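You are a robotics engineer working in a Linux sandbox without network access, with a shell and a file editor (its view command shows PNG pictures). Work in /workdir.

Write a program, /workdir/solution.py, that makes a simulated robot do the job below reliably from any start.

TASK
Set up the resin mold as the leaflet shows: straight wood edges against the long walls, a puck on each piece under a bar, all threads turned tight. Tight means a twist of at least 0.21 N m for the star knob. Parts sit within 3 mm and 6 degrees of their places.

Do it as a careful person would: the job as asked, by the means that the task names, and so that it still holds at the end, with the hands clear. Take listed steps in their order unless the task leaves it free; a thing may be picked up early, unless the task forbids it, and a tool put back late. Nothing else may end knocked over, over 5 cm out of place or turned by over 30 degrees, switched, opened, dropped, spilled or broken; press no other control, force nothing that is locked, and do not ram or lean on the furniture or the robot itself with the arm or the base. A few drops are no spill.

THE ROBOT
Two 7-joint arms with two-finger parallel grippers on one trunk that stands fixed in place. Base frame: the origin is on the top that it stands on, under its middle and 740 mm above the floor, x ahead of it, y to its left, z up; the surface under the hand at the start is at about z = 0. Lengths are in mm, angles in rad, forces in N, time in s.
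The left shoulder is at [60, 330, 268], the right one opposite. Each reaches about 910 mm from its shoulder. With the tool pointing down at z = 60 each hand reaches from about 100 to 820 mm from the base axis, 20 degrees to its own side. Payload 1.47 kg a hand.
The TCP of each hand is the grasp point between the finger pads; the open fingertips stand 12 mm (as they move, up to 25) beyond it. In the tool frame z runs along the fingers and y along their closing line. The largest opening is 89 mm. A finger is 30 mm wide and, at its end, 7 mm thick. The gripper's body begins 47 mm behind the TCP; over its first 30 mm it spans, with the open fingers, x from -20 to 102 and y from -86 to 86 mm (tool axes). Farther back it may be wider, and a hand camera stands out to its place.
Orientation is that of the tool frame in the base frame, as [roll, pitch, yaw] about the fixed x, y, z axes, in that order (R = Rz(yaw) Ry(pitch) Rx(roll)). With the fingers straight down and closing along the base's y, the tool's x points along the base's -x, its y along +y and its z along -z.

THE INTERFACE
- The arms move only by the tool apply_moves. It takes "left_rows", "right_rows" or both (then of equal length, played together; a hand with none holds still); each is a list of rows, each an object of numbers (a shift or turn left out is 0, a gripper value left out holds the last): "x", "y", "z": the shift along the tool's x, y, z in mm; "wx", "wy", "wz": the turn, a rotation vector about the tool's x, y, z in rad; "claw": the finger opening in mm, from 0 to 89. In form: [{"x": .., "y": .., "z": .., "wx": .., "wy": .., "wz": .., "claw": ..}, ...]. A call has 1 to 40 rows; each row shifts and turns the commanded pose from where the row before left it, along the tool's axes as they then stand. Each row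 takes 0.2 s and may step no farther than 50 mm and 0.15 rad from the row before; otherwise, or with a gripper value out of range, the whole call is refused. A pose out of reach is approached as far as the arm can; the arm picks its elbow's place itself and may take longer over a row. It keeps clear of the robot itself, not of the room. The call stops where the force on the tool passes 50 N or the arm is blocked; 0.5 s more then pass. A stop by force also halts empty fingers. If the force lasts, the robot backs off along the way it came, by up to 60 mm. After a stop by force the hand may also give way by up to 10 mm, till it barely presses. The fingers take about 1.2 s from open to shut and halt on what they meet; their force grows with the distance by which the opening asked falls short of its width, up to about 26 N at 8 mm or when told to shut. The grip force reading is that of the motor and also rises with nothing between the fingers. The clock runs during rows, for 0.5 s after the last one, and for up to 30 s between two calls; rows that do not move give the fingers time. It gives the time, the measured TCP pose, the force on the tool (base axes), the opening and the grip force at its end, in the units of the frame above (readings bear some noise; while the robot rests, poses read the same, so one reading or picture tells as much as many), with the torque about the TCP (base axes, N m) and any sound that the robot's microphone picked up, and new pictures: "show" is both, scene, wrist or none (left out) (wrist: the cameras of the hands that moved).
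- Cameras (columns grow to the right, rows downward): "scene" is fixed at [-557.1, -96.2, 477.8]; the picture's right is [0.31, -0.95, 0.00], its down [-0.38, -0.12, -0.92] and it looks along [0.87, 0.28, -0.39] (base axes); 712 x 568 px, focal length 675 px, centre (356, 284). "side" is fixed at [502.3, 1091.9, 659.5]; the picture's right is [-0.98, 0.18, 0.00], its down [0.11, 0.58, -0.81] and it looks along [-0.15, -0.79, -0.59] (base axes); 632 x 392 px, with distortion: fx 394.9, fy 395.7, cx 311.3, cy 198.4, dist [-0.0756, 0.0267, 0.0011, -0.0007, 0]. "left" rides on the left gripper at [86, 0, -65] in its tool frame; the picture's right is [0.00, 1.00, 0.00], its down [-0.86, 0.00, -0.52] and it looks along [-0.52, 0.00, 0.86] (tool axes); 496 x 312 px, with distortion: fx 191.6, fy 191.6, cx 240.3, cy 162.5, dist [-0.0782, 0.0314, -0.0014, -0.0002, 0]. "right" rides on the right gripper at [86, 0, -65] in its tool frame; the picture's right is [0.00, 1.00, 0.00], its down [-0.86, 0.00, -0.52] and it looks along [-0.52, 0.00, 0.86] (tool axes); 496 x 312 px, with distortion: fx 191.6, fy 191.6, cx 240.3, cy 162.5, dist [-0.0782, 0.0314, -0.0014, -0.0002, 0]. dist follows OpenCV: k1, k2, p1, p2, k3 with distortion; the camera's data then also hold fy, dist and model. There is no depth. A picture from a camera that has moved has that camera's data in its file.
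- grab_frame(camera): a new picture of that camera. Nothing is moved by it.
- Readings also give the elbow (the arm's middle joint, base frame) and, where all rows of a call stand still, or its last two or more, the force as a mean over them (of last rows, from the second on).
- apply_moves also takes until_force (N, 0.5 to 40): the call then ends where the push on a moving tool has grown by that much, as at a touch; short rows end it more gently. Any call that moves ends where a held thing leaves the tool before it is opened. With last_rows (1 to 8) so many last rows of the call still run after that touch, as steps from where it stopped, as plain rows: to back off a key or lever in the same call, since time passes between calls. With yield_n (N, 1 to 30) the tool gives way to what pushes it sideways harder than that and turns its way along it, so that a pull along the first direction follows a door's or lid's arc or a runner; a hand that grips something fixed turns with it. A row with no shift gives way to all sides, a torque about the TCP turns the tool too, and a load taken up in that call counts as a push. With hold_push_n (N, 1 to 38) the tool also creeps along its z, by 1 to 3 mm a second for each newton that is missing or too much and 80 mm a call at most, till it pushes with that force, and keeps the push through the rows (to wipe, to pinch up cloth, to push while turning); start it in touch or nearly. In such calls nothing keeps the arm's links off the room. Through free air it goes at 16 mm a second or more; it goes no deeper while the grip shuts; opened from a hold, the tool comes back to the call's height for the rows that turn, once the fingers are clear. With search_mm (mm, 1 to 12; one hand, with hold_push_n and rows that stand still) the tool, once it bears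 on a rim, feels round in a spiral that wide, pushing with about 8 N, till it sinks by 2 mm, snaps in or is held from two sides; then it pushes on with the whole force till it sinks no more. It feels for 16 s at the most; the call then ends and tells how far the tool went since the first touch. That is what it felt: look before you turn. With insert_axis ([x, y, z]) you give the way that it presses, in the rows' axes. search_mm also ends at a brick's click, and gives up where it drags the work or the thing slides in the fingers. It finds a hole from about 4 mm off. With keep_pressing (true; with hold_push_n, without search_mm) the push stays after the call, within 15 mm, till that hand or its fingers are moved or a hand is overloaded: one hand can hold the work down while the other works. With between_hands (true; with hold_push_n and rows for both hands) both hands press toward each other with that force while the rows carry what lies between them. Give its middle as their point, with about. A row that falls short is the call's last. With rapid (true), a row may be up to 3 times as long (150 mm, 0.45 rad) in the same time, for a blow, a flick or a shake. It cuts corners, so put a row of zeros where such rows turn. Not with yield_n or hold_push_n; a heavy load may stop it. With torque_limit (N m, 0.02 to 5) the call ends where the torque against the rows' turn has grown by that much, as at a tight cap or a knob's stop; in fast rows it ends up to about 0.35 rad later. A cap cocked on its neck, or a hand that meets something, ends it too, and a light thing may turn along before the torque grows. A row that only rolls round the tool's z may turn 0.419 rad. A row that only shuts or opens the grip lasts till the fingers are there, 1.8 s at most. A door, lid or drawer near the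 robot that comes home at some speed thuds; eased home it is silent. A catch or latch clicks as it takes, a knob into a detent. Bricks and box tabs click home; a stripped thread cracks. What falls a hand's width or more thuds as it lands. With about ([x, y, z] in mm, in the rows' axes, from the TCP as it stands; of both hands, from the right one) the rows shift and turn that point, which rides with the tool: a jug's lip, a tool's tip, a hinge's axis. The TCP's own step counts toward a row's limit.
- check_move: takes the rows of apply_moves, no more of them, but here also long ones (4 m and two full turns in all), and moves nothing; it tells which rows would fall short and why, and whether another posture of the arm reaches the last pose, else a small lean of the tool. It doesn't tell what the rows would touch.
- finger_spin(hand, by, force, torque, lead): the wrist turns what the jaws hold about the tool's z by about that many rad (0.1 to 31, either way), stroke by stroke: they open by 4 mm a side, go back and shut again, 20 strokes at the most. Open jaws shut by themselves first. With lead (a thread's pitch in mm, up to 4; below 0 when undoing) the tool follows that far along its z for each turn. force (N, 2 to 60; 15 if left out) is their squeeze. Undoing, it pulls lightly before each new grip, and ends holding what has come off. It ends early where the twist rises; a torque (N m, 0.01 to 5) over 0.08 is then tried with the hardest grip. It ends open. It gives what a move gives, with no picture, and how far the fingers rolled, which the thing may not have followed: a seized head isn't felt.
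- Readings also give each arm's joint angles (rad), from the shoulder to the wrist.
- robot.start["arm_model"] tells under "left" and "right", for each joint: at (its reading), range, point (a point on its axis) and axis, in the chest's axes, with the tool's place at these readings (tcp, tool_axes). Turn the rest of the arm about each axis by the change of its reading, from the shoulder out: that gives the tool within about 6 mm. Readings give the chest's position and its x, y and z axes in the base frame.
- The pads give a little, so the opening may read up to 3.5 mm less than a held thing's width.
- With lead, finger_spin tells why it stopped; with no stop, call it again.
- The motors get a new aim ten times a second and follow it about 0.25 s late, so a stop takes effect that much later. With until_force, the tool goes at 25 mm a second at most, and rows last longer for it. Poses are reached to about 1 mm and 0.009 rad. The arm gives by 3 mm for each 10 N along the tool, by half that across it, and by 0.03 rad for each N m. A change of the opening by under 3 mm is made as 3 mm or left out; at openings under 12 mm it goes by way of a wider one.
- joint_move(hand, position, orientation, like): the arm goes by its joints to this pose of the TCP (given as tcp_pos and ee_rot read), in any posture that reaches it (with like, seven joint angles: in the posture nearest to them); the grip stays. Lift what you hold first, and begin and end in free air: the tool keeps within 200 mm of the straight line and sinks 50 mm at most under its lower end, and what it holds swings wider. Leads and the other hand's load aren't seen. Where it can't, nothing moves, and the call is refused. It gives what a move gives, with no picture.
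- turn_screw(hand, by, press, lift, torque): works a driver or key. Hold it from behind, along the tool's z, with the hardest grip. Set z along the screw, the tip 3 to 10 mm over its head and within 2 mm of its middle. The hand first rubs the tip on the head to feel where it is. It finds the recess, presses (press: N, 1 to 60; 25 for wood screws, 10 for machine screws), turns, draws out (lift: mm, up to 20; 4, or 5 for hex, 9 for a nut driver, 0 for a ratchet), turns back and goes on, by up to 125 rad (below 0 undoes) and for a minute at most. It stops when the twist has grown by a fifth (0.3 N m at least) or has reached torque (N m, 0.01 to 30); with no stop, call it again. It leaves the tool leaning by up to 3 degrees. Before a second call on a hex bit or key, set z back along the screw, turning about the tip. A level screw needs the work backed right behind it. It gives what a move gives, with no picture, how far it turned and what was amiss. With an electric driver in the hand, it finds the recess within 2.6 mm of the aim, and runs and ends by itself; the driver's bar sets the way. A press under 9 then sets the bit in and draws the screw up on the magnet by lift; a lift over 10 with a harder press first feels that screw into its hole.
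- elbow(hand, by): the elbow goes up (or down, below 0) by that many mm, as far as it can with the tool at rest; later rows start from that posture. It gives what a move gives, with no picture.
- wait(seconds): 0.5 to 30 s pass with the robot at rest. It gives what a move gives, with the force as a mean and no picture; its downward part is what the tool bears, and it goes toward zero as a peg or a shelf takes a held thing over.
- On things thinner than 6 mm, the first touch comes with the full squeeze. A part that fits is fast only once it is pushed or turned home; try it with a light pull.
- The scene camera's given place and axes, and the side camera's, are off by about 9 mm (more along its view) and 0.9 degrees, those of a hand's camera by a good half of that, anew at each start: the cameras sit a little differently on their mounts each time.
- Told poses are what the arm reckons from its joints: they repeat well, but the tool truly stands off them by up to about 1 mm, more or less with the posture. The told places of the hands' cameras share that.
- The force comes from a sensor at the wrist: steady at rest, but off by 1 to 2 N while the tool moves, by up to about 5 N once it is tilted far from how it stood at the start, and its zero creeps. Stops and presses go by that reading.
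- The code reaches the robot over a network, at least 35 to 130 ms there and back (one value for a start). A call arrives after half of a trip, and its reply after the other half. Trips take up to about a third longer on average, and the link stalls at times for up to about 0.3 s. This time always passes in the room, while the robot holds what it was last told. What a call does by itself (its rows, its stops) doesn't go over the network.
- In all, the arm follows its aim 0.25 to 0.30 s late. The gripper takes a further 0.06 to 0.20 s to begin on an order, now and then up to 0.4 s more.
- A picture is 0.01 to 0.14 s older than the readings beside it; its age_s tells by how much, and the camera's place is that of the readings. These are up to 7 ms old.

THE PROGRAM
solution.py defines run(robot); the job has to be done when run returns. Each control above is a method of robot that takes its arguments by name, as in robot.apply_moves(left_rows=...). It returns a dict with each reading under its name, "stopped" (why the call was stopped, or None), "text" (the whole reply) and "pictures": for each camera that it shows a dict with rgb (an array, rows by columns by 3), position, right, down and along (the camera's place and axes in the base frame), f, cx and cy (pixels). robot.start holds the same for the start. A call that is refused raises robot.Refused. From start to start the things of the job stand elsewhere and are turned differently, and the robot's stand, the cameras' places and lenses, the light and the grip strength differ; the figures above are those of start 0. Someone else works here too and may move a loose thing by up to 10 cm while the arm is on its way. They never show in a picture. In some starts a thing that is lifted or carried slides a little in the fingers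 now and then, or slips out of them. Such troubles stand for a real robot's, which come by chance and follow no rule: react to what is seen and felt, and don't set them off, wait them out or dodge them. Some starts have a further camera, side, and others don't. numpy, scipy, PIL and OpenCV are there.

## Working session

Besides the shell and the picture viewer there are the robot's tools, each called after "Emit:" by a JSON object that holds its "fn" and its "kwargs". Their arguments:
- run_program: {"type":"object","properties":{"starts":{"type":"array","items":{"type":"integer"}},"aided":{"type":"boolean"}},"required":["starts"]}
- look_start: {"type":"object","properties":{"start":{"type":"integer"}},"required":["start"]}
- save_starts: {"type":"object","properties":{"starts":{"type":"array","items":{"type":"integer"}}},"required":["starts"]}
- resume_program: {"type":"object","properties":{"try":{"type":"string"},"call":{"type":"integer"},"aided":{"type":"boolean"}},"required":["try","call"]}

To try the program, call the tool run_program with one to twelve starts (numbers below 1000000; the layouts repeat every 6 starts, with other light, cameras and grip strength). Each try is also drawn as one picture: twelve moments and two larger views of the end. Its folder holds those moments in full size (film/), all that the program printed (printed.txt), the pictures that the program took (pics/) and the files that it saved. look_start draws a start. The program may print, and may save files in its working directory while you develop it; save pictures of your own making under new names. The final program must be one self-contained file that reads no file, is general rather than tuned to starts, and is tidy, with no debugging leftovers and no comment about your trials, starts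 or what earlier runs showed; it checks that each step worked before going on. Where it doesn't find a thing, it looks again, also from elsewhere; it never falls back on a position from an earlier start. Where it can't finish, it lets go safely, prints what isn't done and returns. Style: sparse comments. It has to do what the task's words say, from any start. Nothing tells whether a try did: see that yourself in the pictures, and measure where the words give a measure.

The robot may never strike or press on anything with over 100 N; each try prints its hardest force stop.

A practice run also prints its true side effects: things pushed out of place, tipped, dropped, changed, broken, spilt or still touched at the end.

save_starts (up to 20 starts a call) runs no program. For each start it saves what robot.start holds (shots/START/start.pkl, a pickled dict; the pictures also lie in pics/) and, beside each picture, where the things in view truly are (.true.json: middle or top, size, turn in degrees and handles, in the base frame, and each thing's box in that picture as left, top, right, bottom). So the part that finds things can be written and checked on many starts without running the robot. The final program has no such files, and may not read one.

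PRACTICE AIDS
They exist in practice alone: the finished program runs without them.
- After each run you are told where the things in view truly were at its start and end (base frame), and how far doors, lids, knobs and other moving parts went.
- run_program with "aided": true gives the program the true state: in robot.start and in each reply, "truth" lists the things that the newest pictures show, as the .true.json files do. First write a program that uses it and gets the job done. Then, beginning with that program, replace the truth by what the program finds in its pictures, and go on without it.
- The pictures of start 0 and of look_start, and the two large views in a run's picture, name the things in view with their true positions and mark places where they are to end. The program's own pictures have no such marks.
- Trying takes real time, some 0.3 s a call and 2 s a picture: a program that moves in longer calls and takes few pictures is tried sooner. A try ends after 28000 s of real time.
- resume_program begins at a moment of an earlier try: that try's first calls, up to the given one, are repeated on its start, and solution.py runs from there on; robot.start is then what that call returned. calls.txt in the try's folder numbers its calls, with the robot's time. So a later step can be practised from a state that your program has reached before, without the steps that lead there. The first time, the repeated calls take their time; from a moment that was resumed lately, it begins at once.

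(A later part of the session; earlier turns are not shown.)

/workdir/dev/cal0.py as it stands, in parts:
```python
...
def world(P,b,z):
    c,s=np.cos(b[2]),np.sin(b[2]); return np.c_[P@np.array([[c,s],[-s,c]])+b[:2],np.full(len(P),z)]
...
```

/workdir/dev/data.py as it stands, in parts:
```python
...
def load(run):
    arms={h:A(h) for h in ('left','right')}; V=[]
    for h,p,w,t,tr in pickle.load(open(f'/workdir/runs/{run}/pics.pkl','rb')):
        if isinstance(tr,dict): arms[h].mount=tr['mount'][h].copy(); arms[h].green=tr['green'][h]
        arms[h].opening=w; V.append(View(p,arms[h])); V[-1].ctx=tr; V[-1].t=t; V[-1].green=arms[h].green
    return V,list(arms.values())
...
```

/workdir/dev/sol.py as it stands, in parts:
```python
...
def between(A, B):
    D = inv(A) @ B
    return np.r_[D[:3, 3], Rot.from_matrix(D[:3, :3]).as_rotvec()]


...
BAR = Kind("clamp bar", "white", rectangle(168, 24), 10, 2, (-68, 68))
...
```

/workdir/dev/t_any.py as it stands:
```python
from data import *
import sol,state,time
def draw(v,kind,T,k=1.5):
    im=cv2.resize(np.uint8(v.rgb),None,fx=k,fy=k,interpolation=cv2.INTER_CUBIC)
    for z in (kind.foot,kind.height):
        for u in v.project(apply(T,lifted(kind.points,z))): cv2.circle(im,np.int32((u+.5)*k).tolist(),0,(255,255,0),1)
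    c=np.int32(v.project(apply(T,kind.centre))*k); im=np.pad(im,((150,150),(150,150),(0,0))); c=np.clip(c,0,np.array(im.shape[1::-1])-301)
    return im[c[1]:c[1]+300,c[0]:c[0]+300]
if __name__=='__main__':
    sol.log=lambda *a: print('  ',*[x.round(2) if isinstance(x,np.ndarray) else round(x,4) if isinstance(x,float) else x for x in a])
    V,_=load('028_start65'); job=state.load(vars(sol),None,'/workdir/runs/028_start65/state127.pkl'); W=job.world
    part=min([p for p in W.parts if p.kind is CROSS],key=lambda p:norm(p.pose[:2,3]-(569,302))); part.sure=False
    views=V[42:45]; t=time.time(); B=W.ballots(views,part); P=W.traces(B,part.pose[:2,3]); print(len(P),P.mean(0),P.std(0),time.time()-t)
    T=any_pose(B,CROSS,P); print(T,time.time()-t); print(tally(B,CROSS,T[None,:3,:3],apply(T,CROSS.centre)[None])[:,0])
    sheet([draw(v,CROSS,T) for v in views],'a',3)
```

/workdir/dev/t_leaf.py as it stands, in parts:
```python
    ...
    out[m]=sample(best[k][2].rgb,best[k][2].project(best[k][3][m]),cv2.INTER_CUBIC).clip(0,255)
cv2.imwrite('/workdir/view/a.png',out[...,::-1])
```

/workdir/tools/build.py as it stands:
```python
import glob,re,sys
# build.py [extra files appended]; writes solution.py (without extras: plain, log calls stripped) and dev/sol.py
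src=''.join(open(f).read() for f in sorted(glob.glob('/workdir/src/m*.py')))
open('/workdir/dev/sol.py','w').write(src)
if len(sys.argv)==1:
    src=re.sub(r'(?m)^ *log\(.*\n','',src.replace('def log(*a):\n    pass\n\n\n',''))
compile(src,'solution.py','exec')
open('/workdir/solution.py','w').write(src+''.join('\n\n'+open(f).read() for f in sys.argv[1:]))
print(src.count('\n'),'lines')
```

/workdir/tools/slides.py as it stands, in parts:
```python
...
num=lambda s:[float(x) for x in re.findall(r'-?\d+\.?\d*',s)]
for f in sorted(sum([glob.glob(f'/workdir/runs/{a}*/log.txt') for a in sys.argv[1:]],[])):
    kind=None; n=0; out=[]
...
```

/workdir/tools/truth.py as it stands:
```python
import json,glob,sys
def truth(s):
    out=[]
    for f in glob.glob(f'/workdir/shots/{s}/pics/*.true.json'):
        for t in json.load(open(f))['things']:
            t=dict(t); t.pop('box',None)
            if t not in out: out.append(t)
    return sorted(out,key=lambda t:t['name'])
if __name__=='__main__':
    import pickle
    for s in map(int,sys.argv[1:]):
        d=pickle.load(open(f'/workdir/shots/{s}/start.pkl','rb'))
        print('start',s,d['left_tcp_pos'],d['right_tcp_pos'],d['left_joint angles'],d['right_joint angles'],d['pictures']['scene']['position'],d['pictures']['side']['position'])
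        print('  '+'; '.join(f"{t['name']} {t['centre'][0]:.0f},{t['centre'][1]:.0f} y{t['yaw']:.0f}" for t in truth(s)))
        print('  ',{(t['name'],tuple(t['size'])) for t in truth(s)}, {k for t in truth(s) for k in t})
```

```bash
cd /workdir/dev; cat b.log | cut -c1-1200; ls snap | grep '^0_' | sort -V | tr '\n' ' '; cat fake.py
```

```text
  push plan 4.127896263809297 right [139.1, 280.8] [-67.0, -71.5] [1.4, 0.4, 0.0, 1.9, 0.4, 0.7, 1.8]
  found walnut piece [82.9, 220.9, 12.0] [0.0, 0.0, 1.0] -2.320853308217398 [1.2, 0.0, 0.0]
0 t 1500 calls 664 pics 144 cpu 151 bad [('clamp bar', np.float64(55.3))] hits {('world', 'rows', 'right'): (206, np.float64(-1.9), [186.0, 310.0, 23.0], np.float64(6.0)), ('world', 'rows', 'left'): (536, np.float64(-6.2), [379.0, 121.0, 82.0], np.float64(3.5))}
0_46.pkl 0_79.pkl 0_107.pkl 0_130.pkl 0_148.pkl 0_167.pkl 0_187.pkl 0_198.pkl 0_210.pkl 0_236.pkl 0_255.pkl 0_265.pkl 0_283.pkl 0_293.pkl 0_310.pkl 0_329.pkl 0_342.pkl 0_363.pkl 0_383.pkl 0_402.pkl 0_422.pkl 0_470.pkl 0_490.pkl 0_541.pkl 0_580.pkl 0_623.pkl """Offline stand-in robot: kinematics, crude contacts, flat rendering."""
import sys,pickle; sys.path.insert(0,'/workdir/tools'); sys.path.insert(0,'/workdir/dev')
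from sol import *
from truth import truth
NAMES={'mold base':BASE,'long wall':LONG,'cross wall':CROSS,'walnut piece':WALNUT,'maple piece':MAPLE,'red puck':PUCK,'clamp bar':BAR}
COL={BASE:(205,200,188),LONG:(35,105,150),CROSS:(35,105,150),WALNUT:(92,58,36),MAPLE:(205,172,112),PUCK:(170,32,26),BAR:(185,182,175),KNOB:(42,40,40)}
def true_parts(T):
    out=[]
    for t in T:
        k=NAMES.get(t['name'])
        if k: out.append(Part(k,at(*t['centre'][:2],t['centre'][2]-t['size'][2]/2,np.radians(t['yaw']+(90 if k in(CROSS,BAR) else 0)))))
    return out
def overlap(a,b,gap):
    return min(b.kind.distance(apply(inv(b.pose)@a.pose,lifted(a.kind.points,3))).min(),a.kind.distance(apply(inv(a.pose)@b.pose,lifted(b.kind.points,3))).min())<gap
X_=np.eye(3)[0]
def bottom(p): return apply(p.pose,p.kind.skin)[:,2].min()
class Layout: pass
def layout(n):
    """n<6: the practice layouts; else random ones of the same family."""
    rng=np.random.default_rng(n); L=Layout(); src=n%6
    P=true_parts(truth(src)); base=[p for p in P if p.kind is BASE][0]; P=[p for p in P if p is not base]
    th=np.radians(45 if src==3 else -45)   # direction of the room wall
    T0=at(*base.pose[:2,3],0,th-np.pi/2)
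    if (base.pose[:2,1]@[np.cos(th),np.sin(th)])<0: base.pose=base.pose@at(yaw=np.pi)
    T=T0
    if n>=6:
        for _ in range(2000):
            th=np.radians(rng.choice([-45,45,-45,45,-30,30,0,-60,60])+rng.normal()*3); r=rng.uniform(380,520); a=rng.normal(-th*.5,.15)
            T=at(r*np.cos(a),r*np.sin(a),0,th-np.pi/2); S=apply(inv(T),np.array([[60,330,0],[60,-330,0],[0,0,0.]]))
            if S[:,1].max()<190 and S[:,1].min()>-470 and abs(S[:,0]).max()<720: break
        base.pose=T@at(yaw=rng.uniform(-.12,.12))
    L.table=T; L.base=base; S=apply(inv(T),np.array([[60,330,0],[60,-330,0],[0,0,0.]])); L.front=min(-380,S[:,1].min()-90); L.back=370
    L.leaflet=T@at(rng.uniform(-30,30),rng.uniform(160,185),0,rng.uniform(-.15,.15))
    L.junk=[(apply(T,np.array([x,y,0.])),r,h,c) for x,y,r,h,c in [(-690,300,42,225,(215,205,190)),(-590,305,42,215,(215,150,70)),(-420,320,24,45,(50,45,45)),(330,320,14,75,(190,175,60)),(390,320,20,70,(150,140,30)),(460,325,24,45,(45,40,55))]]
    if src==3 and n<6: L.junk=[(p+(T[:3,0]*230 if i<2 else 0),r,h,c) for i,(p,r,h,c) in enumerate(L.junk)]
    L.junk=[j for j in L.junk if min(norm(j[0][:2]-s) for s in ([60,330],[60,-330]))>130]
    W=World([np.array([60,330,268.]),np.array([60,-330,268.])]); W.leaflet=L.leaflet
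    def fits(p,others,gap=7):
        X=apply(p.pose,lifted(p.kind.points,5)); Y=apply(inv(T),X)
        return (W.stand_distance(X).min()>2 and W.leaflet_distance(X).min()>12 and not any(overlap(p,o,gap) for o in others+[base]) and min(norm(p.pose[:2,3]-s) for s in ([60,330],[60,-330]))<815
          and Y[:,1].min()>L.front+20 and all(norm(X[:,:2]-j[0][:2]).min()>j[1]+40 for j in L.junk) and BASE.distance(apply(inv(base.pose),X)).min()>15)
    def scatter(p,M,spread,turn):
        for i in range(3000):
            p.pose=at(*(rng.normal(size=2)*spread*(1+i/100)))@M@at(yaw=rng.normal()*turn)
            if fits(p,done): break
        done.append(p)
    done=[]
    if n>=6:
        for p in P: scatter(p,T@inv(T0)@p.pose@at(yaw=np.pi*(rng.random()<.2)),22,.15)
    else: done=P
    for x in (-110,-40,30,100): scatter(Part(KNOB,None),T@at(x,-155),15,1)
    L.parts=done; return L
class Fake:
    class Refused(Exception): pass
    def __init__(s,n,trouble=0):
        s.rng=np.random.default_rng(n+999); s.L=layout(n); d=pickle.load(open(f'/workdir/shots/{n%52 if n<6 else 1+n%2}/start.pkl','rb')); s.t=0; s.n=0; s.hits={}; s.trouble=trouble
        s.C={h:Chain(d,h) for h in ('left','right')}; s.q={h:np.array(d[h+'_joint angles']) for h in s.C}; s.w={h:89. for h in s.C}; s.held={h:None for h in s.C}
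        s.mount={h:s.rng.normal(size=6)*[3,3,6,.006,.006,.006] for h in s.C}; s.proto=d['pictures']['left']; s.npic=0
        if n>=6:
            for h,sg in (('left',1),('right',-1)):
                for _ in range(200):
                    p=s.L.table[:3,3]+[s.rng.normal()*50,sg*210+s.rng.normal()*50,s.rng.uniform(290,360)]; Q=s.C[h].postures(tool_pose(p,np.pi))
                    if len(Q) and apply(inv(s.L.table),p)[1]<220 and norm(p[:2]-s.C[h].shoulder[:2])>300: s.q[h]=Q[(abs(Q[:,2])+abs(Q[:,4])).argmin()]; break
        s.W=World([c.shoulder for c in s.C.values()]); s.W.leaflet=s.L.leaflet; s.W.base=s.L.base.pose; s.W.parts=s.L.parts; pass
        nrm=s.L.table[:2,1]; s.W.wall=np.r_[nrm,nrm@s.L.table[:2,3]+s.L.back+15]; s.W.clutter=np.full((2,2,2),999.)
        s.start=s.reply(); s.start.update(arm_model=d['arm_model'],pictures={h:s.render(h) for h in s.C}); s.start['chest position']=d['chest position']
    def T(s,h): return s.C[h].pose(s.q[h])
    def reply(s,stopped=None,text=''):
        s.n+=1; r={'stopped':stopped,'text':text,'time_s':s.t,'pictures':{}}
        for h in s.C:
            T=s.T(h); r.update({h+'_tcp_pos':list(T[:3,3]+s.rng.normal(size=3)*.2),h+'_ee_rot':list(Rot.from_matrix(T[:3,:3]).as_euler('xyz')),h+'_wrist_force':[0,0,0],h+'_torque':[0,0,0],h+'_gripper_width':s.w[h],h+'_finger_force':26 if s.held[h] else 0,h+'_joint angles':list(s.q[h])})
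        return r
    def carry(s,h):
        if s.held[h]: s.held[h][0].pose=s.T(h)@s.held[h][1]
    def check(s,h,why):
        c=s.C[h]; B=hand_balls(s.w[h]); C,r=c.balls(s.q[h][None],B); k=np.r_[c.link,np.full(len(B),6)]>0; C,r=C[0,k],r[k]
        skip=[s.held[h][0]] if s.held[h] else []; skip+=[p for p in s.L.parts if getattr(p,"placed",False) and p.kind in(WALNUT,MAPLE,KNOB)]
        o='left' if h=='right' else 'right'; D,q=s.C[o].balls(s.q[o][None],hand_balls(s.w[o]))
        for name,g in (('body',s.W.body_distance(apply(s.T(h),B[:,:3]))-B[:,3]+2),('world',s.W.distance(C,skip)-r),('table',C[:,2]-r),('arm',(norm(C[:,None]-D[0])-q).min(1)-r),('junk',np.min([post_distance(C,*j[0][:2],j[1],j[2]) for j in s.L.junk],0)-r)):
            if g.min()<-.7: s.hits.setdefault((name,why,h),(s.n,round(g.min(),1),C[g.argmin()-len(g)].round().tolist(),r[g.argmin()-len(g)]))
    def support(s,p):
        X=inv(s.L.base.pose)@p.pose
        if BASE.distance(apply(X,p.kind.centre)*[1,1,0])>0: return 0
        for k,slots in STEPS:
            if k is p.kind:
                for S in slots:
                    d=inv(S)@X
                    if norm(d[:2,3])<(25 if k in(WALNUT,MAPLE) else 4 if k is PUCK else 1.2): return getattr(p,"thread",71.5) if k is KNOB else S[2,3]
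        return 55 if p.kind in(CROSS,WALNUT,MAPLE,PUCK) else 79
    def set_claw(s,h,w):
        T=s.T(h)
        if s.held[h] and w>s.w[h]+1:
            p=s.held[h][0]; s.held[h]=None; z=s.support(p); k=p.kind
            if bottom(p)-z>3: s.hits[('drop',p.kind.name,h)]=(s.n,bottom(p)-z)
            i=abs(p.pose[2,:3]).argmax(); up=np.eye(3)[i]*np.sign(p.pose[2,i])
            if not k.ways and i<2: p.pose=p.pose@at(yaw=np.arctan2(p.pose[2,1],p.pose[2,0])); up=X_
            if p.pose[2,:3]@up<.99: s.hits[('askew',k.name)]=(s.n,p.pose[2,:3]@up)
            R=k.rest(up); c=apply(p.pose,k.centre); p.pose=at(*c[:2],z,yaw_of(p.pose@inv(R)))@R; p.placed=z>0
            if k.reversible and up[2]<0: p.pose=p.pose@frame(ry(np.pi),2*k.centre)
        elif s.held[h]: return
        elif w<s.w[h]:
            for p in s.L.parts:
                X=inv(p.pose)@T
                if p.kind in WOOD and getattr(p,'placed',False) and s.w[h]>80 and abs(X[0,3])<30 and -45<X[1,3]<0 and X[2,3]<35:
                    S=min((s.L.base.pose@S for k,sl in STEPS if k is p.kind for S in sl),key=lambda S:norm(between(S,p.pose)[:3])); p.pose=S; s.w[h]=60; return
            for p in s.L.parts:
                X=apply(inv(T)@p.pose,p.kind.skin); X=X[(abs(X[:,0])<15)&(abs(X[:,1])<s.w[h]/2+1)&(X[:,2]<reach_of_tips(s.w[h])+2)]
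                if len(X)>2 and np.ptp(X[:,1])>w:
                    G=inv(T)@p.pose; i=abs(G[1,:3]).argmax(); v=G[:3,i]*np.sign(G[1,i]); a=-np.arctan2(v[0],v[1]) if p.kind.ways else 0
                    s.held[h]=p,at(y=-(X[:,1].max()+X[:,1].min())/2)@at(yaw=-a)@G; s.w[h]=np.ptp(X[:,1])+(1.5 if p.kind is KNOB else -.5); s.carry(h); return
        s.w[h]=w
    def shove(s,h):
        if s.held[h]: return
        B=hand_balls(s.w[h]); X=apply(s.T(h),B[:,:3])
        for p in s.L.parts:
            if getattr(p,"placed",False) and p.kind in(WALNUT,MAPLE):
                Y=apply(inv(p.pose),X); k=(abs(Y[:,0])<49)&(Y[:,2]<24)&(Y[:,1]>0)
                if k.any():
                    d=(Y[k,1]-B[k,3]-np.interp(Y[k,0],p.kind.outline[:1:-1,0],p.kind.outline[:1:-1,1])).min()
                    if d<0: p.pose=p.pose@at(y=d)
    def apply_moves(s,left_rows=None,right_rows=None,until_force=None,hold_push_n=None,show=None,**k):
        h='left' if left_rows else 'right'; rows=left_rows or right_rows; T=s.T(h); s.t+=.7
        if len(rows)>40: raise s.Refused('too many rows')
        if hold_push_n: rows=rows+[{'z':1}]*30
        for r in rows:
            v=np.array([r.get(a,0) for a in ('x','y','z','wx','wy','wz')],float); s.t+=.2
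            if norm(v[:3])>50 or norm(v[3:])>(.15 if norm(v[:5]) else .419): raise s.Refused('row too long')
            T=T@twist(v); q0=s.q[h]; s.q[h]=s.C[h].follow(s.q[h],T); s.carry(h)
            if s.held[h] and s.held[h][0].kind is KNOB and v[5]>.2 and s.support(s.held[h][0])>60:
                p=s.held[h][0]; p.thread=s.support(p)-v[5]/6.283; p.pose[2,3]=p.thread; s.held[h]=p,inv(s.T(h))@p.pose
                if p.thread<65: return s.reply('torque')
            if 'claw' in r: s.set_claw(h,r['claw']); s.t+=.8
            s.shove(h)
            if s.w[h]<3 and not s.held[h]:
                tip=min((apply(T,np.array([x,0,reach_of_tips(0)])) for x in (0,-15,15)),key=lambda p:round(p[2],1))
                for p in s.L.parts:
                    if p.kind.distance(apply(inv(p.pose),tip))<0:
                        d=T[:3,:3]@v[:3]; p.pose=at(*d[:2])@p.pose
                        if until_force and d[2]<-.5: return s.reply('force')
                        break
                else: s.check(h,'rows')
            else: s.check(h,'rows')
            if s.C[h].slack(s.q[h])<0: s.hits[('limit',h)]=s.n
            if s.held[h]:
                p=s.held[h][0]; d=s.support(p)-bottom(p)
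                if d>1.5 and (T[:3,:3]@v[:3])[2]<-.05:
                    s.q[h]=s.C[h].follow(s.q[h],at(z=d-.5)@T); s.carry(h)
                    if not(until_force or hold_push_n): s.hits[('ram',p.kind.name)]=s.n
                    return s.reply(None if hold_push_n else 'force')
        r=s.reply()
        if show: r['pictures']=s.grab_frame(h)['pictures']
        return r
    def check_move(s,left_rows=None,right_rows=None):
        if len(left_rows or right_rows)>40: raise s.Refused('too many rows')
        return {'text':'ok'}
    def joint_move(s,hand,position,orientation,like):
        q0=s.q[hand]; s.t+=1+abs(np.subtract(like,q0)).max()*1.3
        fall=s.rng.integers(20) if s.held[hand] and s.trouble and s.rng.random()<s.trouble and not getattr(s.held[hand][0],'fell',0) else -1
        for i,q in enumerate(np.linspace(q0,like,20)):
            s.q[hand]=q; s.carry(hand); s.check(hand,'joint')
            if s.held[hand]:
                p=s.held[hand][0]; P=apply(p.pose,p.kind.skin[:200]); g=min(s.W.distance(P,[p]).min(),P[:,2].min())
                if g<1: s.hits.setdefault(('held',p.kind.name),(s.n,g))
            if i==fall and s.drop(hand): return s.reply('the held thing left the tool')
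        s.carry(hand); return s.reply()
    def drop(s,h):
        p=s.held[h][0]; k=p.kind; was=p.pose; c=apply(was,k.centre)
        ups={LONG:[Y,-Y],CROSS:[Y],BAR:[Z],PUCK:[X_],KNOB:[X_,-Z,KNOB.sides[-1]]}.get(k,[Y,-Z,-Z])+[Z]; up=ups[s.rng.integers(len(ups))]
        for _ in range(200):
            p.pose=at(*c[:2]+s.rng.normal(size=2)*45,0,s.rng.uniform(0,7))@k.rest(up); P=apply(p.pose,k.skin[:300])
            if s.W.distance(P,[p]).min()>1 and apply(inv(s.L.table),P)[:,1].min()>s.L.front:
                s.held[h]=None; s.w[h]=0.; p.fell=1; p.placed=False; print('  DROP',k.name,up+0,apply(p.pose,k.centre).round(),round(yaw_of(p.pose),2),s.n); return True
        p.pose=was
    def wait(s,seconds): s.t+=seconds; return s.reply()
    def finger_spin(s,hand,by,force=15,torque=None,lead=0):
        s.t+=abs(by); T=s.T(hand); K=[p for p in s.L.parts if p.kind is KNOB and norm(p.pose[:2,3]-T[:2,3])<4]; s.held[hand]=None; s.w[hand]=38.
        if not K or by<0: return s.reply(None,'no stop')
        d=min(by/6.283*lead,K[0].pose[2,3]-65); K[0].placed=True; K[0].pose=at(z=-d)@K[0].pose; s.q[hand]=s.C[hand].follow(s.q[hand],at(z=-d)@T)
        return s.reply('the twist at the wrist rose to the torque asked' if K[0].pose[2,3]<65.01 else None,'')
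    def grab_frame(s,camera): s.npic+=1; return {'pictures':{camera:s.render(camera)},'stopped':None}
    def render(s,h):
        told=s.T(h)@CAMERA; cam=told@twist(s.mount[h]); eye=cam[:3,3]; p=s.proto; v=View.__new__(View); v.lens=[p['f'],p['cx'],p['cy']]+list(p['dist'][:4]); im=np.zeros((624,992,3),np.uint8); im[:]=(105,62,40); Ci=inv(cam)
        zb=np.zeros((624,992),np.float32)
        if not hasattr(Fake,'rays'):
            g=(grid((0,0),(992,624),1).transpose(1,0,2)-.5)/2; r=cv2.undistortPointsIter(g.reshape(-1,1,2),np.array([[p['f'],0,p['cx']],[0,p['f'],p['cy']],[0,0,1]]),np.array(p['dist'],float),None,None,(3,30,1e-6)); Fake.rays=np.float32(lifted(r.reshape(624,992,2),1))
        def poly(P,col):
            if not (apply(Ci,P)[:,2]>5).any(): return
            X=apply(Ci,P)
            for n in ((1,0,1.7),(-1,0,1.7),(0,1,1.1),(0,-1,1.1)):
                d=X@n
                if (d>=0).all(): continue
                if (d<=0).all(): return
                Y=[]
                for i in range(len(X)):
                    j=(i+1)%len(X)
                    if d[i]>=0: Y.append(X[i])
                    if (d[i]>=0)!=(d[j]>=0): Y.append(X[i]+(X[j]-X[i])*d[i]/(d[i]-d[j]))
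                X=np.array(Y)
            x=X/np.maximum(X[:,2:],1e-6); y=np.roll(x,-1,0); m=1+int(norm(x-y).max()*12); x=(x[:,None]+(y-x)[:,None]*(np.arange(m)/m)[:,None]).reshape(-1,3)
            u=v.project(x,np.eye(4))*2+.5; lo=np.clip(u.min(0).astype(int)-1,0,(992,624)); hi=np.clip(u.max(0).astype(int)+2,0,(992,624))
            if (hi<=lo).any(): return
            m=np.zeros((hi-lo)[::-1],np.uint8); cv2.fillPoly(m,[np.int32((u-lo)*16)],1,cv2.LINE_8,4); X=apply(Ci,P); n=np.cross(X,np.roll(X,-1,0)).sum(0)
            roi=np.s_[lo[1]:hi[1],lo[0]:hi[0]]; w=np.minimum(s.rays[roi]@np.float32(n/(n@X[0]+1e-9)),1/max(X[:,2].min(),1)); m=(m>0)&(w>zb[roi]*.9995); zb[roi][m]=w[m]; im[roi][m]=col
        def prism(T,O,z0,z1,col,bores=None):
            e=apply(inv(T),eye); A,B=O,np.roll(O,-1,0); N=unit(B-A)[:,::-1]*[1,-1]
            for i in sorted(np.nonzero(((e[:2]-A)*N).sum(1)>0)[0],key=lambda i:-norm(e[:2]-(A[i]+B[i])/2)):
                poly(apply(T,np.array([[*A[i],z0],[*B[i],z0],[*B[i],z1],[*A[i],z1]])),np.array(col)*(.7+.1*N[i,0]))
            poly(apply(T,lifted(O,z1 if e[2]>z1 else z0)),col)
            if bores is not None:
                for b in bores.reshape(-1,16,2): poly(apply(T,lifted(b,z1)),np.array(col)*.35)
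        L=s.L; poly(apply(L.table,np.array([[-2000,L.back+15,-740],[2000,L.back+15,-740],[2000,L.back+15,1500],[-2000,L.back+15,1500.]])),(190,185,170))
        poly(apply(L.table,np.array([[-820,L.front,0],[820,L.front,0],[820,L.back,0],[-820,L.back,0.]])),(112,140,108))
        poly(apply(L.leaflet,np.array([[-180,0,1],[180,0,1],[180,210,1],[-180,210,1.]])),(170,165,150)); prism(L.base.pose,BASE.outline,0,15,COL[BASE])
        jobs=[]
        def add(c,f,*a,layer=0): jobs.append((-layer,norm(c[:2]-eye[:2]),len(jobs),f,a))
        held=[x[0] for x in s.held.values() if x]
        for q in L.parts:
            c=apply(q.pose,np.clip(apply(inv(q.pose),eye)*[1,1,0],[*-q.kind.half,0],[*q.kind.half,0]))
            if q.kind.foot: add(c,prism,q.pose,circle(8),0,8,COL[q.kind])
            add(c,prism,q.pose,q.kind.outline,q.kind.foot,q.kind.height,COL[q.kind],q.kind.bores,layer=6 if q in held else {BAR:2,KNOB:4}.get(q.kind,0)*getattr(q,"placed",False))
        walls=[q for q in L.parts if getattr(q,"placed",False) and q.kind is LONG]
        for x,y in STUDS: add(apply(L.base.pose,np.array([x,y,0.])),prism,L.base.pose@at(x,y),circle(3,10),65 if any(getattr(q,"placed",False) and q.kind is BAR and (inv(L.base.pose)@q.pose)[0,3]*x>0 for q in L.parts) else 55 if any((inv(L.base.pose)@q.pose)[1,3]*y>0 for q in walls) else 15,79,(150,148,142),layer=3)
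        for c,r,hh,col in L.junk+[(np.array([60,330,0.]),63,10,(220,218,210)),(np.array([60,-330,0.]),63,10,(220,218,210)),(np.zeros(3),45,85,(110,108,104))]: add(c,prism,at(*c),circle(r,14),0,hh,col,layer=hh>100)
        for c,r,z0,z1,col in [((60,330),46,10,330,(220,218,210)),((60,-330),46,10,330,(220,218,210)),((-5,0),15,105,900,(50,52,62))]: add(np.array(c),prism,at(*c),circle(r,14),z0,z1,col,layer=5)
        add(np.zeros(2),prism,at(-20),rectangle(180,54),85,105,(35,35,42),layer=4.5)
        add(L.leaflet[:3,3],poly,apply(L.leaflet,np.array([[-212,0,0],[212,0,0],[212,140,262],[-212,140,262.]])),(200,192,175),layer=.5)
        for j in sorted(jobs,key=lambda j:j[:3],reverse=True): j[3](*j[4])
        for sg in (1,-1): prism(s.T(h)@frame(DOWN,(0,sg*(s.w[h]/2+4),reach_of_tips(s.w[h]))),rectangle(30,7),0,60,(22,22,20))
        im=cv2.GaussianBlur(cv2.resize(im,(496,312),interpolation=cv2.INTER_AREA),(0,0),.6)+s.rng.normal(size=(312,496,3))*1.5
        return dict(p,rgb=np.uint8(im.clip(0,255)),position=told[:3,3],right=told[:3,0],down=told[:3,1],along=told[:3,2])
    def score(s):
        bad=[]
        for k,slots in STEPS:
            for S in slots:
                e=min(norm((inv(s.L.base.pose@S)@p.pose)[:3,3]) for p in s.L.parts if p.kind is k)+0
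                if e>2.8: bad.append((k.name,round(e,1)))
        return bad
def sheet(views,name,cols=4,scale=1):
    ims=[np.uint8(v.rgb if hasattr(v,'rgb') else v) for v in views]; ims+=[0*ims[0]]*(-len(ims)%cols)
    cv2.imwrite(f'/workdir/view/{name}.png',cv2.resize(np.vstack([np.hstack(ims[i:i+cols]) for i in range(0,len(ims),cols)]),None,fx=scale,fy=scale,interpolation=cv2.INTER_AREA)[...,::-1])
```

```bash
cd /workdir/dev; cat t_snap.py | head -30; python - <<'E'
import sys; sys.argv=['x']
from data import *
import sol,state,fake
from fake import *
for a in ['0_422','0_470','0_490','0_541','0_580','0_623']:
    job,R=state.load(vars(sol),None,f'snap/{a}.pkl')
    print(a,[(p.kind.name,between(R.L.base.pose,p.pose).round(1)[[0,1,2,5]].tolist()) for p in R.L.parts if p.kind in (BAR,)],[(between(job.world.base,p.pose).round(1)[[0,1,2,5]].tolist(),p.done) for p in job.world.parts if p.kind in (BAR,)])
E
```

```text
from t_any import *
import traceback
job,R=state.load(vars(sol),None,f'snap/{sys.argv[1]}.pkl'); job.robot=R
for x in job.arms: x.robot=R
V=[]; ol=Arm.look
def look(s): V.append(ol(s)); return V[-1]
Arm.look=look
for kind,slots in STEPS:
    if job.open_slots(slots): break
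try: job.advance(kind,job.open_slots(slots))
except Trouble as e: print(e)
ims=[overlay(v,[(p.kind,p.pose) for p in job.world.parts if p.kind is kind],k=1.5) for v in V[-2:]]
sheet(ims,sys.argv[2],2)
0_422 [('clamp bar', [257.5, 14.2, -0.5, 2.9]), ('clamp bar', [261.2, 63.6, -0.5, 3.0])] [([258.0, 14.0, 0.0, 2.9], False), ([261.1, 64.6, 0.0, 3.0], False)]
0_470 [('clamp bar', [-55.5, -0.4, 54.5, 1.6]), ('clamp bar', [261.2, 63.6, -0.5, 3.0])] [([-56.0, 0.0, 55.0, 1.6], True), ([261.2, 65.6, 0.0, 3.0], False)]
0_490 [('clamp bar', [-55.5, -0.4, 54.5, 1.6]), ('clamp bar', [56.3, -0.1, 54.5, -1.6])] [([-55.9, 0.1, 55.0, 1.6], True), ([56.0, -0.0, 55.0, 1.6], True)]
0_541 [('clamp bar', [-55.5, -0.4, 54.5, 1.6]), ('clamp bar', [102.3, 19.0, 78.5, -0.8])] [([-55.9, 0.2, 55.0, 1.6], True), ([56.0, -0.0, 55.0, 1.6], True)]
0_580 [('clamp bar', [-55.5, -0.4, 54.5, 1.6]), ('clamp bar', [102.3, 19.0, 78.5, -0.8])] [([-55.7, 0.1, 55.0, 1.6], True), ([56.0, -0.0, 55.0, 1.6], True)]
0_623 [('clamp bar', [-55.5, -0.4, 54.5, 1.6]), ('clamp bar', [102.3, 19.0, 78.5, -0.8])] [([-55.8, -0.1, 55.0, 1.6], True), ([56.0, -0.0, 55.0, 1.6], True)]
```

```bash
cd /workdir; python tools/build.py; cp solution.py final_v1.py; rm -f dev/snap/*
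```

```text
2097 lines
```

Emit:
{"fn": "run_program", "kwargs": {"starts": [80,81,82,83,84,85]}}

```text
start 80: the program ran to its end; ended at 1397 s after 627 calls; force stops 0; side effects: none; picture: runs/032_start80/film.png
truly, at the start (base frame, mm): mold base middle [371.0, 217.0, 40.0], turned -137.0 degrees; long wall middle [525.0, 508.0, 20.0], turned -150.0 degrees; long wall middle [598.0, 484.0, 20.0], turned -134.0 degrees; cross wall middle [554.0, 381.0, 20.0], turned -46.0 degrees; cross wall middle [629.0, 331.0, 20.0], turned -54.0 degrees; cross wall middle [706.0, 505.0, 20.0], turned -49.0 degrees; walnut piece middle [137.0, 189.0, 12.0], turned -133.0 degrees; red puck middle [297.0, -109.0, 8.0], turned -169.0 degrees; walnut piece middle [33.0, 186.0, 12.0], turned -120.0 degrees; red puck middle [106.0, -127.0, 8.0], turned -166.0 degrees; maple piece middle [187.0, 61.0, 12.0], turned -134.0 degrees; red puck middle [272.0, -153.0, 8.0], turned -133.0 degrees; maple piece middle [83.0, -69.0, 12.0], turned -132.0 degrees; red puck middle [189.0, -144.0, 8.0], turned -160.0 degrees; clamp bar middle [247.0, -8.0, 5.0], turned -47.0 degrees; clamp bar middle [273.0, -42.0, 5.0], turned -45.0 degrees
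truly, at the end (base frame, mm): mold base middle [370.0, 216.0, 40.0], turned -137.0 degrees; long wall middle [324.0, 267.0, 35.0], turned -137.0 degrees; long wall middle [416.0, 166.0, 35.0], turned 43.0 degrees; cross wall middle [452.0, 293.0, 35.0], turned 43.0 degrees; cross wall middle [370.0, 216.0, 35.0], turned 43.0 degrees; cross wall middle [288.0, 139.0, 35.0], turned -137.0 degrees; walnut piece middle [303.0, 206.0, 27.0], turned -137.0 degrees; red puck middle [302.0, 208.0, 47.0], turned -7.0 degrees; walnut piece middle [386.0, 280.0, 27.0], turned -137.0 degrees; red puck middle [439.0, 224.0, 47.0], turned -33.0 degrees; maple piece middle [436.0, 227.0, 27.0], turned 43.0 degrees; red puck middle [356.0, 150.0, 47.0], turned 60.0 degrees; maple piece middle [354.0, 150.0, 27.0], turned 43.0 degrees; red puck middle [384.0, 284.0, 47.0], turned 33.0 degrees; clamp bar middle [412.0, 254.0, 60.0], turned 43.0 degrees; clamp bar middle [330.0, 178.0, 60.0], turned 43.0 degrees
Trying again: the star knob is not where it was
The mold is set up.

start 81: the program ran to its end; ended at 1348 s after 617 calls; force stops 0; side effects: none; picture: runs/032_start81/film.png
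truly, at the start (base frame, mm): mold base middle [440.0, -156.0, 40.0], turned -40.0 degrees; long wall middle [119.0, -5.0, 20.0], turned -50.0 degrees; long wall middle [159.0, 48.0, 20.0], turned -49.0 degrees; cross wall middle [271.0, 5.0, 20.0], turned 45.0 degrees; cross wall middle [267.0, 59.0, 20.0], turned 42.0 degrees; cross wall middle [159.0, 116.0, 20.0], turned 50.0 degrees; walnut piece middle [432.0, -466.0, 12.0], turned -46.0 degrees; red puck middle [804.0, -346.0, 8.0], turned -61.0 degrees; walnut piece middle [616.0, -542.0, 12.0], turned -7.0 degrees; red puck middle [785.0, -500.0, 8.0], turned -17.0 degrees; maple piece middle [563.0, -375.0, 12.0], turned -45.0 degrees; red puck middle [730.0, -431.0, 8.0], turned -10.0 degrees; maple piece middle [664.0, -462.0, 12.0], turned -49.0 degrees; red puck middle [868.0, -420.0, 8.0], turned -33.0 degrees; clamp bar middle [647.0, -344.0, 5.0], turned 35.0 degrees; clamp bar middle [691.0, -285.0, 5.0], turned 48.0 degrees
truly, at the end (base frame, mm): mold base middle [439.0, -155.0, 40.0], turned -40.0 degrees; long wall middle [395.0, -207.0, 35.0], turned -41.0 degrees; long wall middle [484.0, -103.0, 35.0], turned 140.0 degrees; cross wall middle [525.0, -228.0, 35.0], turned -41.0 degrees; cross wall middle [439.0, -155.0, 35.0], turned -41.0 degrees; cross wall middle [354.0, -82.0, 35.0], turned 139.0 degrees; walnut piece middle [373.0, -147.0, 27.0], turned -41.0 degrees; red puck middle [423.0, -88.0, 47.0], turned -13.0 degrees; walnut piece middle [458.0, -221.0, 27.0], turned -41.0 degrees; red puck middle [456.0, -222.0, 47.0], turned -148.0 degrees; maple piece middle [421.0, -91.0, 27.0], turned 140.0 degrees; red puck middle [509.0, -160.0, 47.0], turned 40.0 degrees;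 maple piece middle [508.0, -163.0, 27.0], turned 140.0 degrees; red puck middle [370.0, -150.0, 47.0], turned -164.0 degrees; clamp bar middle [397.0, -118.0, 60.0], turned 140.0 degrees; clamp bar middle [482.0, -191.0, 60.0], turned 140.0 degrees
The mold is set up.

start 82: the program ran to its end; ended at 1383 s after 594 calls; force stops 0; side effects: none; picture: runs/032_start82/film.png
truly, at the start (base frame, mm): mold base middle [374.0, 197.0, 40.0], turned -134.0 degrees; long wall middle [498.0, 518.0, 20.0], turned -154.0 degrees; long wall middle [590.0, 477.0, 20.0], turned -133.0 degrees; cross wall middle [556.0, 374.0, 20.0], turned -43.0 degrees; cross wall middle [655.0, 332.0, 20.0], turned -60.0 degrees; cross wall middle [744.0, 455.0, 20.0], turned -61.0 degrees; walnut piece middle [143.0, 178.0, 12.0], turned -155.0 degrees; red puck middle [203.0, -180.0, 8.0], turned -119.0 degrees; walnut piece middle [24.0, 116.0, 12.0], turned -137.0 degrees; red puck middle [26.0, -94.0, 8.0], turned -157.0 degrees; maple piece middle [213.0, 59.0, 12.0], turned -134.0 degrees; red puck middle [324.0, -125.0, 8.0], turned -111.0 degrees; maple piece middle [101.0, -29.0, 12.0], turned -133.0 degrees; red puck middle [77.0, -146.0, 8.0], turned -106.0 degrees; clamp bar middle [229.0, -12.0, 5.0], turned -36.0 degrees; clamp bar middle [280.0, -64.0, 5.0], turned -44.0 degrees
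truly, at the end (base frame, mm): mold base middle [374.0, 198.0, 40.0], turned -134.0 degrees; long wall middle [325.0, 246.0, 35.0], turned -134.0 degrees; long wall middle [422.0, 151.0, 35.0], turned 46.0 degrees; cross wall middle [452.0, 279.0, 35.0], turned -135.0 degrees; cross wall middle [374.0, 198.0, 35.0], turned -134.0 degrees; cross wall middle [296.0, 117.0, 35.0], turned -135.0 degrees; walnut piece middle [308.0, 183.0, 27.0], turned -135.0 degrees; red puck middle [442.0, 210.0, 47.0], turned -103.0 degrees; walnut piece middle [385.0, 264.0, 27.0], turned -134.0 degrees; red puck middle [306.0, 186.0, 47.0], turned -171.0 degrees; maple piece middle [439.0, 212.0, 27.0], turned 46.0 degrees; red puck middle [384.0, 267.0, 47.0], turned 55.0 degrees; maple piece middle [361.0, 131.0, 27.0], turned 46.0 degrees; red puck middle [364.0, 129.0, 47.0], turned -121.0 degrees; clamp bar middle [413.0, 238.0, 60.0], turned 46.0 degrees; clamp bar middle [335.0, 158.0, 60.0], turned -134.0 degrees
The mold is set up.

start 83: the program ran to its end; ended at 1310 s after 608 calls; force stops 0; side effects: none; picture: runs/032_start83/film.png
truly, at the start (base frame, mm): mold base middle [380.0, 162.0, 40.0], turned -133.0 degrees; long wall middle [518.0, 485.0, 20.0], turned -118.0 degrees; long wall middle [581.0, 412.0, 20.0], turned -137.0 degrees; cross wall middle [567.0, 301.0, 20.0], turned -37.0 degrees; cross wall middle [579.0, 166.0, 20.0], turned -57.0 degrees; cross wall middle [694.0, 309.0, 20.0], turned -62.0 degrees; walnut piece middle [81.0, 147.0, 12.0], turned -117.0 degrees; red puck middle [161.0, -155.0, 8.0], turned -140.0 degrees; walnut piece middle [146.0, 39.0, 12.0], turned -147.0 degrees; red puck middle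 [96.0, -212.0, 8.0], turned -113.0 degrees; maple piece middle [224.0, 13.0, 12.0], turned -142.0 degrees; red puck middle [263.0, -261.0, 8.0], turned -102.0 degrees; maple piece middle [77.0, -117.0, 12.0], turned -120.0 degrees; red puck middle [206.0, -283.0, 8.0], turned -113.0 degrees; clamp bar middle [242.0, -68.0, 5.0], turned -37.0 degrees; clamp bar middle [346.0, -83.0, 5.0], turned -50.0 degrees
truly, at the end (base frame, mm): mold base middle [380.0, 161.0, 40.0], turned -133.0 degrees; long wall middle [431.0, 115.0, 35.0], turned 48.0 degrees; long wall middle [330.0, 208.0, 35.0], turned -132.0 degrees; cross wall middle [381.0, 161.0, 35.0], turned -133.0 degrees; cross wall middle [457.0, 244.0, 35.0], turned -132.0 degrees; cross wall middle [304.0, 79.0, 35.0], turned -133.0 degrees; walnut piece middle [315.0, 144.0, 27.0], turned -133.0 degrees; red puck middle [372.0, 92.0, 47.0], turned 178.0 degrees; walnut piece middle [390.0, 228.0, 27.0], turned -132.0 degrees; red puck middle [313.0, 148.0, 47.0], turned 85.0 degrees; maple piece middle [370.0, 94.0, 27.0], turned 48.0 degrees; red puck middle [388.0, 229.0, 47.0], turned 95.0 degrees; maple piece middle [445.0, 177.0, 27.0], turned 48.0 degrees; red puck middle [448.0, 175.0, 47.0], turned -156.0 degrees; clamp bar middle [418.0, 202.0, 60.0], turned -132.0 degrees; clamp bar middle [343.0, 119.0, 60.0], turned 48.0 degrees
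Trying again: the cross wall is not where it was
Trying again: the cross wall is not where it was
The mold is set up.

start 84: the program ran to its end; ended at 1479 s after 650 calls; force stops 0; side effects: none; picture: runs/032_start84/film.png
truly, at the start (base frame, mm): mold base middle [388.0, 201.0, 40.0], turned -129.0 degrees; long wall middle [524.0, 534.0, 20.0], turned -112.0 degrees; long wall middle [573.0, 452.0, 20.0], turned -135.0 degrees; cross wall middle [576.0, 360.0, 20.0], turned -60.0 degrees; cross wall middle [615.0, 318.0, 20.0], turned -57.0 degrees; cross wall middle [772.0, 396.0, 20.0], turned -14.0 degrees; walnut piece middle [139.0, 281.0, 12.0], turned -133.0 degrees; red puck middle [289.0, -127.0, 8.0], turned -123.0 degrees; walnut piece middle [80.0, 147.0, 12.0], turned -121.0 degrees; red puck middle [46.0, -141.0, 8.0], turned -111.0 degrees; maple piece middle [186.0, 60.0, 12.0], turned -142.0 degrees; red puck middle [228.0, -180.0, 8.0], turned -121.0 degrees; maple piece middle [89.0, -43.0, 12.0], turned -138.0 degrees; red puck middle [306.0, -202.0, 8.0], turned -142.0 degrees; clamp bar middle [237.0, -8.0, 5.0], turned -51.0 degrees; clamp bar middle [273.0, -42.0, 5.0], turned -45.0 degrees
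truly, at the end (base frame, mm): mold base middle [387.0, 201.0, 40.0], turned -128.0 degrees; long wall middle [441.0, 159.0, 35.0], turned 52.0 degrees; long wall middle [333.0, 243.0, 35.0], turned -128.0 degrees; cross wall middle [457.0, 289.0, 35.0], turned -128.0 degrees; cross wall middle [388.0, 200.0, 35.0], turned -128.0 degrees; cross wall middle [317.0, 113.0, 35.0], turned -128.0 degrees; walnut piece middle [392.0, 268.0, 27.0], turned -128.0 degrees; red puck middle [391.0, 270.0, 47.0], turned 79.0 degrees; walnut piece middle [323.0, 179.0, 27.0], turned -129.0 degrees; red puck middle [384.0, 131.0, 47.0], turned 2.0 degrees; maple piece middle [381.0, 133.0, 27.0], turned 52.0 degrees; red puck middle [452.0, 220.0, 47.0], turned -159.0 degrees; maple piece middle [450.0, 221.0, 27.0], turned 52.0 degrees; red puck middle [322.0, 183.0, 47.0], turned 119.0 degrees; clamp bar middle [352.0, 157.0, 60.0], turned 52.0 degrees; clamp bar middle [422.0, 245.0, 60.0], turned 52.0 degrees
Trying again: the left arm finds no free way
The mold is set up.

start 85: the program ran to its end; ended at 1698 s after 782 calls; force stops 0; side effects: none; picture: runs/032_start85/film.png
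truly, at the start (base frame, mm): mold base middle [384.0, 144.0, 40.0], turned -139.0 degrees; long wall middle [470.0, 461.0, 20.0], turned -103.0 degrees; long wall middle [576.0, 396.0, 20.0], turned -131.0 degrees; cross wall middle [567.0, 288.0, 20.0], turned -31.0 degrees; cross wall middle [611.0, 233.0, 20.0], turned -38.0 degrees; cross wall middle [765.0, 349.0, 20.0], turned -21.0 degrees; walnut piece middle [92.0, 153.0, 12.0], turned -150.0 degrees; red puck middle [253.0, -223.0, 8.0], turned -141.0 degrees; walnut piece middle [143.0, 53.0, 12.0], turned -167.0 degrees; red puck middle [114.0, -189.0, 8.0], turned -150.0 degrees; maple piece middle [200.0, -10.0, 12.0], turned -134.0 degrees; red puck middle [328.0, -230.0, 8.0], turned -121.0 degrees; maple piece middle [69.0, -112.0, 12.0], turned -131.0 degrees; red puck middle [136.0, -280.0, 8.0], turned -151.0 degrees; clamp bar middle [227.0, -69.0, 5.0], turned -45.0 degrees; clamp bar middle [262.0, -118.0, 5.0], turned -47.0 degrees
truly, at the end (base frame, mm): mold base middle [385.0, 145.0, 40.0], turned -139.0 degrees; long wall middle [340.0, 195.0, 35.0], turned -139.0 degrees; long wall middle [431.0, 93.0, 35.0], turned 41.0 degrees; cross wall middle [386.0, 144.0, 35.0], turned -139.0 degrees; cross wall middle [300.0, 71.0, 35.0], turned -138.0 degrees; cross wall middle [470.0, 219.0, 35.0], turned -138.0 degrees; walnut piece middle [318.0, 135.0, 27.0], turned -139.0 degrees; red puck middle [371.0, 79.0, 47.0], turned 104.0 degrees; walnut piece middle [403.0, 209.0, 27.0], turned -139.0 degrees; red puck middle [454.0, 151.0, 47.0], turned -145.0 degrees; maple piece middle [367.0, 79.0, 27.0], turned 41.0 degrees; red puck middle [319.0, 140.0, 47.0], turned 40.0 degrees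; maple piece middle [451.0, 153.0, 27.0], turned 41.0 degrees; red puck middle [401.0, 211.0, 47.0], turned 100.0 degrees; clamp bar middle [428.0, 181.0, 60.0], turned 41.0 degrees; clamp bar middle [343.0, 108.0, 60.0], turned 41.0 degrees
Trying again: the maple piece is not where it was
Trying again: there is no room for the fingers beside the maple piece
The mold is set up.
```

```bash
cd /workdir; ls runs/032_start85 runs/032_start85/film | head -40; ls runs/032_start85/pics | tail -5; ls runs/032_start85/pics | wc -l; grep -c finger_spin runs/032_*/calls.txt; cat runs/032_start85/printed.txt; ls runs/032_start85/film/*.json 2>/dev/null | head -3
```

```text
runs/032_start85:
calls.txt
film
film.png
pics
printed.txt
solution.py

runs/032_start85/film:
00_0s.png
01_52s.png
02_120s.png
03_177s.png
04_282s.png
05_391s.png
06_601s.png
07_842s.png
08_1053s.png
09_1232s.png
10_1519s.png
11_1698s.png
811_right.png
814_right.json
814_right.png
842_right.json
842_right.png
354
runs/032_start80/calls.txt:4
runs/032_start81/calls.txt:4
runs/032_start82/calls.txt:4
runs/032_start83/calls.txt:4
runs/032_start84/calls.txt:4
runs/032_start85/calls.txt:4
Trying again: the maple piece is not where it was
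Trying again: there is no room for the fingers beside the maple piece
The mold is set up.
```

```bash
cd /workdir; cat > tools/chk.py <<'E'
"""stdin lines: start | base x y yaw | L x y yaw ... ; letters L C W M P B. Prints worst offset (mm) and turn (deg) per kind."""
import sys,re,numpy as np
S={'L':[(0,68,180),(0,-68,0)],'C':[(x,0,0) for x in(0,-112,112)],'W':[(x,-37.5,0) for x in(-56,56)],'M':[(x,37.5,180) for x in(-56,56)],'P':[(x,y,0) for x in(-56,56) for y in(-40,40)],'B':[(x,0,0) for x in(-56,56)]}
for l in sys.stdin:
    t=l.split()
    if not t: continue
    bx,by,ba=map(float,t[1:4]); items=[]; 
    for k,body in re.findall(r'([LCWMPB])([-\d\s.]+)',' '.join(t[4:])):
        v=list(map(float,body.split())); n=2 if k=='P' else 3
        items+=[(k,*v[i:i+n],0)[:4] for i in range(0,len(v),n)]
    res=[]
    for a in (ba,ba+180):
        c,s=np.cos(np.radians(a)),np.sin(np.radians(a)); out={}; used=set()
        for k,x,y,yaw in items:
            u,v=c*(x-bx)+s*(y-by),-s*(x-bx)+c*(y-by); sl=min(S[k],key=lambda q:np.hypot(q[0]-u,q[1]-v)); used.add((k,sl))
            m=180 if k in 'CB' else 360; d=0 if k=='P' else abs((yaw-a-sl[2]+m/2)%m-m/2)
            out[k]=np.maximum(out.get(k,0),[np.hypot(sl[0]-u,sl[1]-v),d])
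        res.append((max(o[0] for o in out.values()),a,len(used),out))
    w,a,n,out=min(res,key=lambda r:r[0]); print(t[0],'slots',n,'frame',a,' '.join(f'{k} {o[0]:.1f}/{o[1]:.0f}' for k,o in out.items()))
E
python tools/chk.py <<'E'
80 370 216 -137 L 324 267 -137 416 166 43 C 452 293 43 370 216 43 288 139 -137 W 303 206 -137 386 280 -137 M 436 227 43 354 150 43 P 302 208 439 224 356 150 384 284 B 412 254 43 330 178 43
81 439 -155 -40.5 L 395 -207 -41 484 -103 140 C 525 -228 -41 439 -155 -41 354 -82 139 W 373 -147 -41 458 -221 -41 M 421 -91 140 508 -163 140 P 423 -88 456 -222 509 -160 370 -150 B 397 -118 140 482 -191 140
82 374 198 -134 L 325 246 -134 422 151 46 C 452 279 -135 374 198 -134 296 117 -135 W 308 183 -135 385 264 -134 M 439 212 46 361 131 46 P 442 210 306 186 384 267 364 129 B 413 238 46 335 158 -134
83 380 161 -133 L 431 115 48 330 208 -132 C 381 161 -133 457 244 -132 304 79 -133 W 315 144 -133 390 228 -132 M 370 94 48 445 177 48 P 372 92 313 148 388 229 448 175 B 418 202 -132 343 119 48
84 387 201 -128 L 441 159 52 333 243 -128 C 457 289 -128 388 200 -128 317 113 -128 W 392 268 -128 323 179 -129 M 381 133 52 450 221 52 P 391 270 384 131 452 220 322 183 B 352 157 52 422 245 52
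85 385 145 -139 L 340 195 -139 431 93 41 C 386 144 -139 300 71 -138 470 219 -138 W 318 135 -139 403 209 -139 M 367 79 41 451 153 41 P 371 79 454 151 319 140 401 211 B 428 181 41 343 108 41
E
cat > tools/last.py <<'E'
import sys,glob,cv2,numpy as np,re
# last.py RUNPREFIX... -> view/a.png: last wrist picture of each run
ims=[]
for d in sorted(sum([glob.glob(f'/workdir/runs/{a}*') for a in sys.argv[1:]],[])):
    f=max(glob.glob(d+'/pics/*_left.png')+glob.glob(d+'/pics/*_right.png'),key=lambda f:int(f.split('/')[-1].split('_')[0]))
    im=cv2.imread(f); cv2.putText(im,d.split('/')[-1],(4,14),0,.5,(0,255,255),1); ims.append(im)
ims+=[0*ims[0]]*(-len(ims)%3)
cv2.imwrite('/workdir/view/a.png',np.vstack([np.hstack(ims[i:i+3]) for i in range(0,len(ims),3)]))
E
python tools/last.py 032
```

```text
80 slots 15 frame -137.0 L 1.3/0 C 0.6/0 W 1.7/0 M 0.7/0 P 1.5/0 B 1.1/0
81 slots 15 frame -40.5 L 0.9/0 C 0.9/0 W 1.4/0 M 2.1/0 P 1.7/0 B 0.9/0
82 slots 15 frame -134.0 L 0.9/0 C 0.5/1 W 1.0/1 M 1.3/0 P 0.9/0 B 0.3/0
83 slots 15 frame -133.0 L 1.3/1 C 1.3/1 W 1.7/1 M 0.9/1 P 1.2/0 B 1.6/1
84 slots 15 frame -128.0 L 0.4/0 C 1.4/0 W 1.0/1 M 1.5/0 P 1.8/0 B 0.5/0
85 slots 15 frame -139.0 L 1.5/0 C 1.4/1 W 1.6/0 M 1.0/0 P 2.9/0 B 1.0/0
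```

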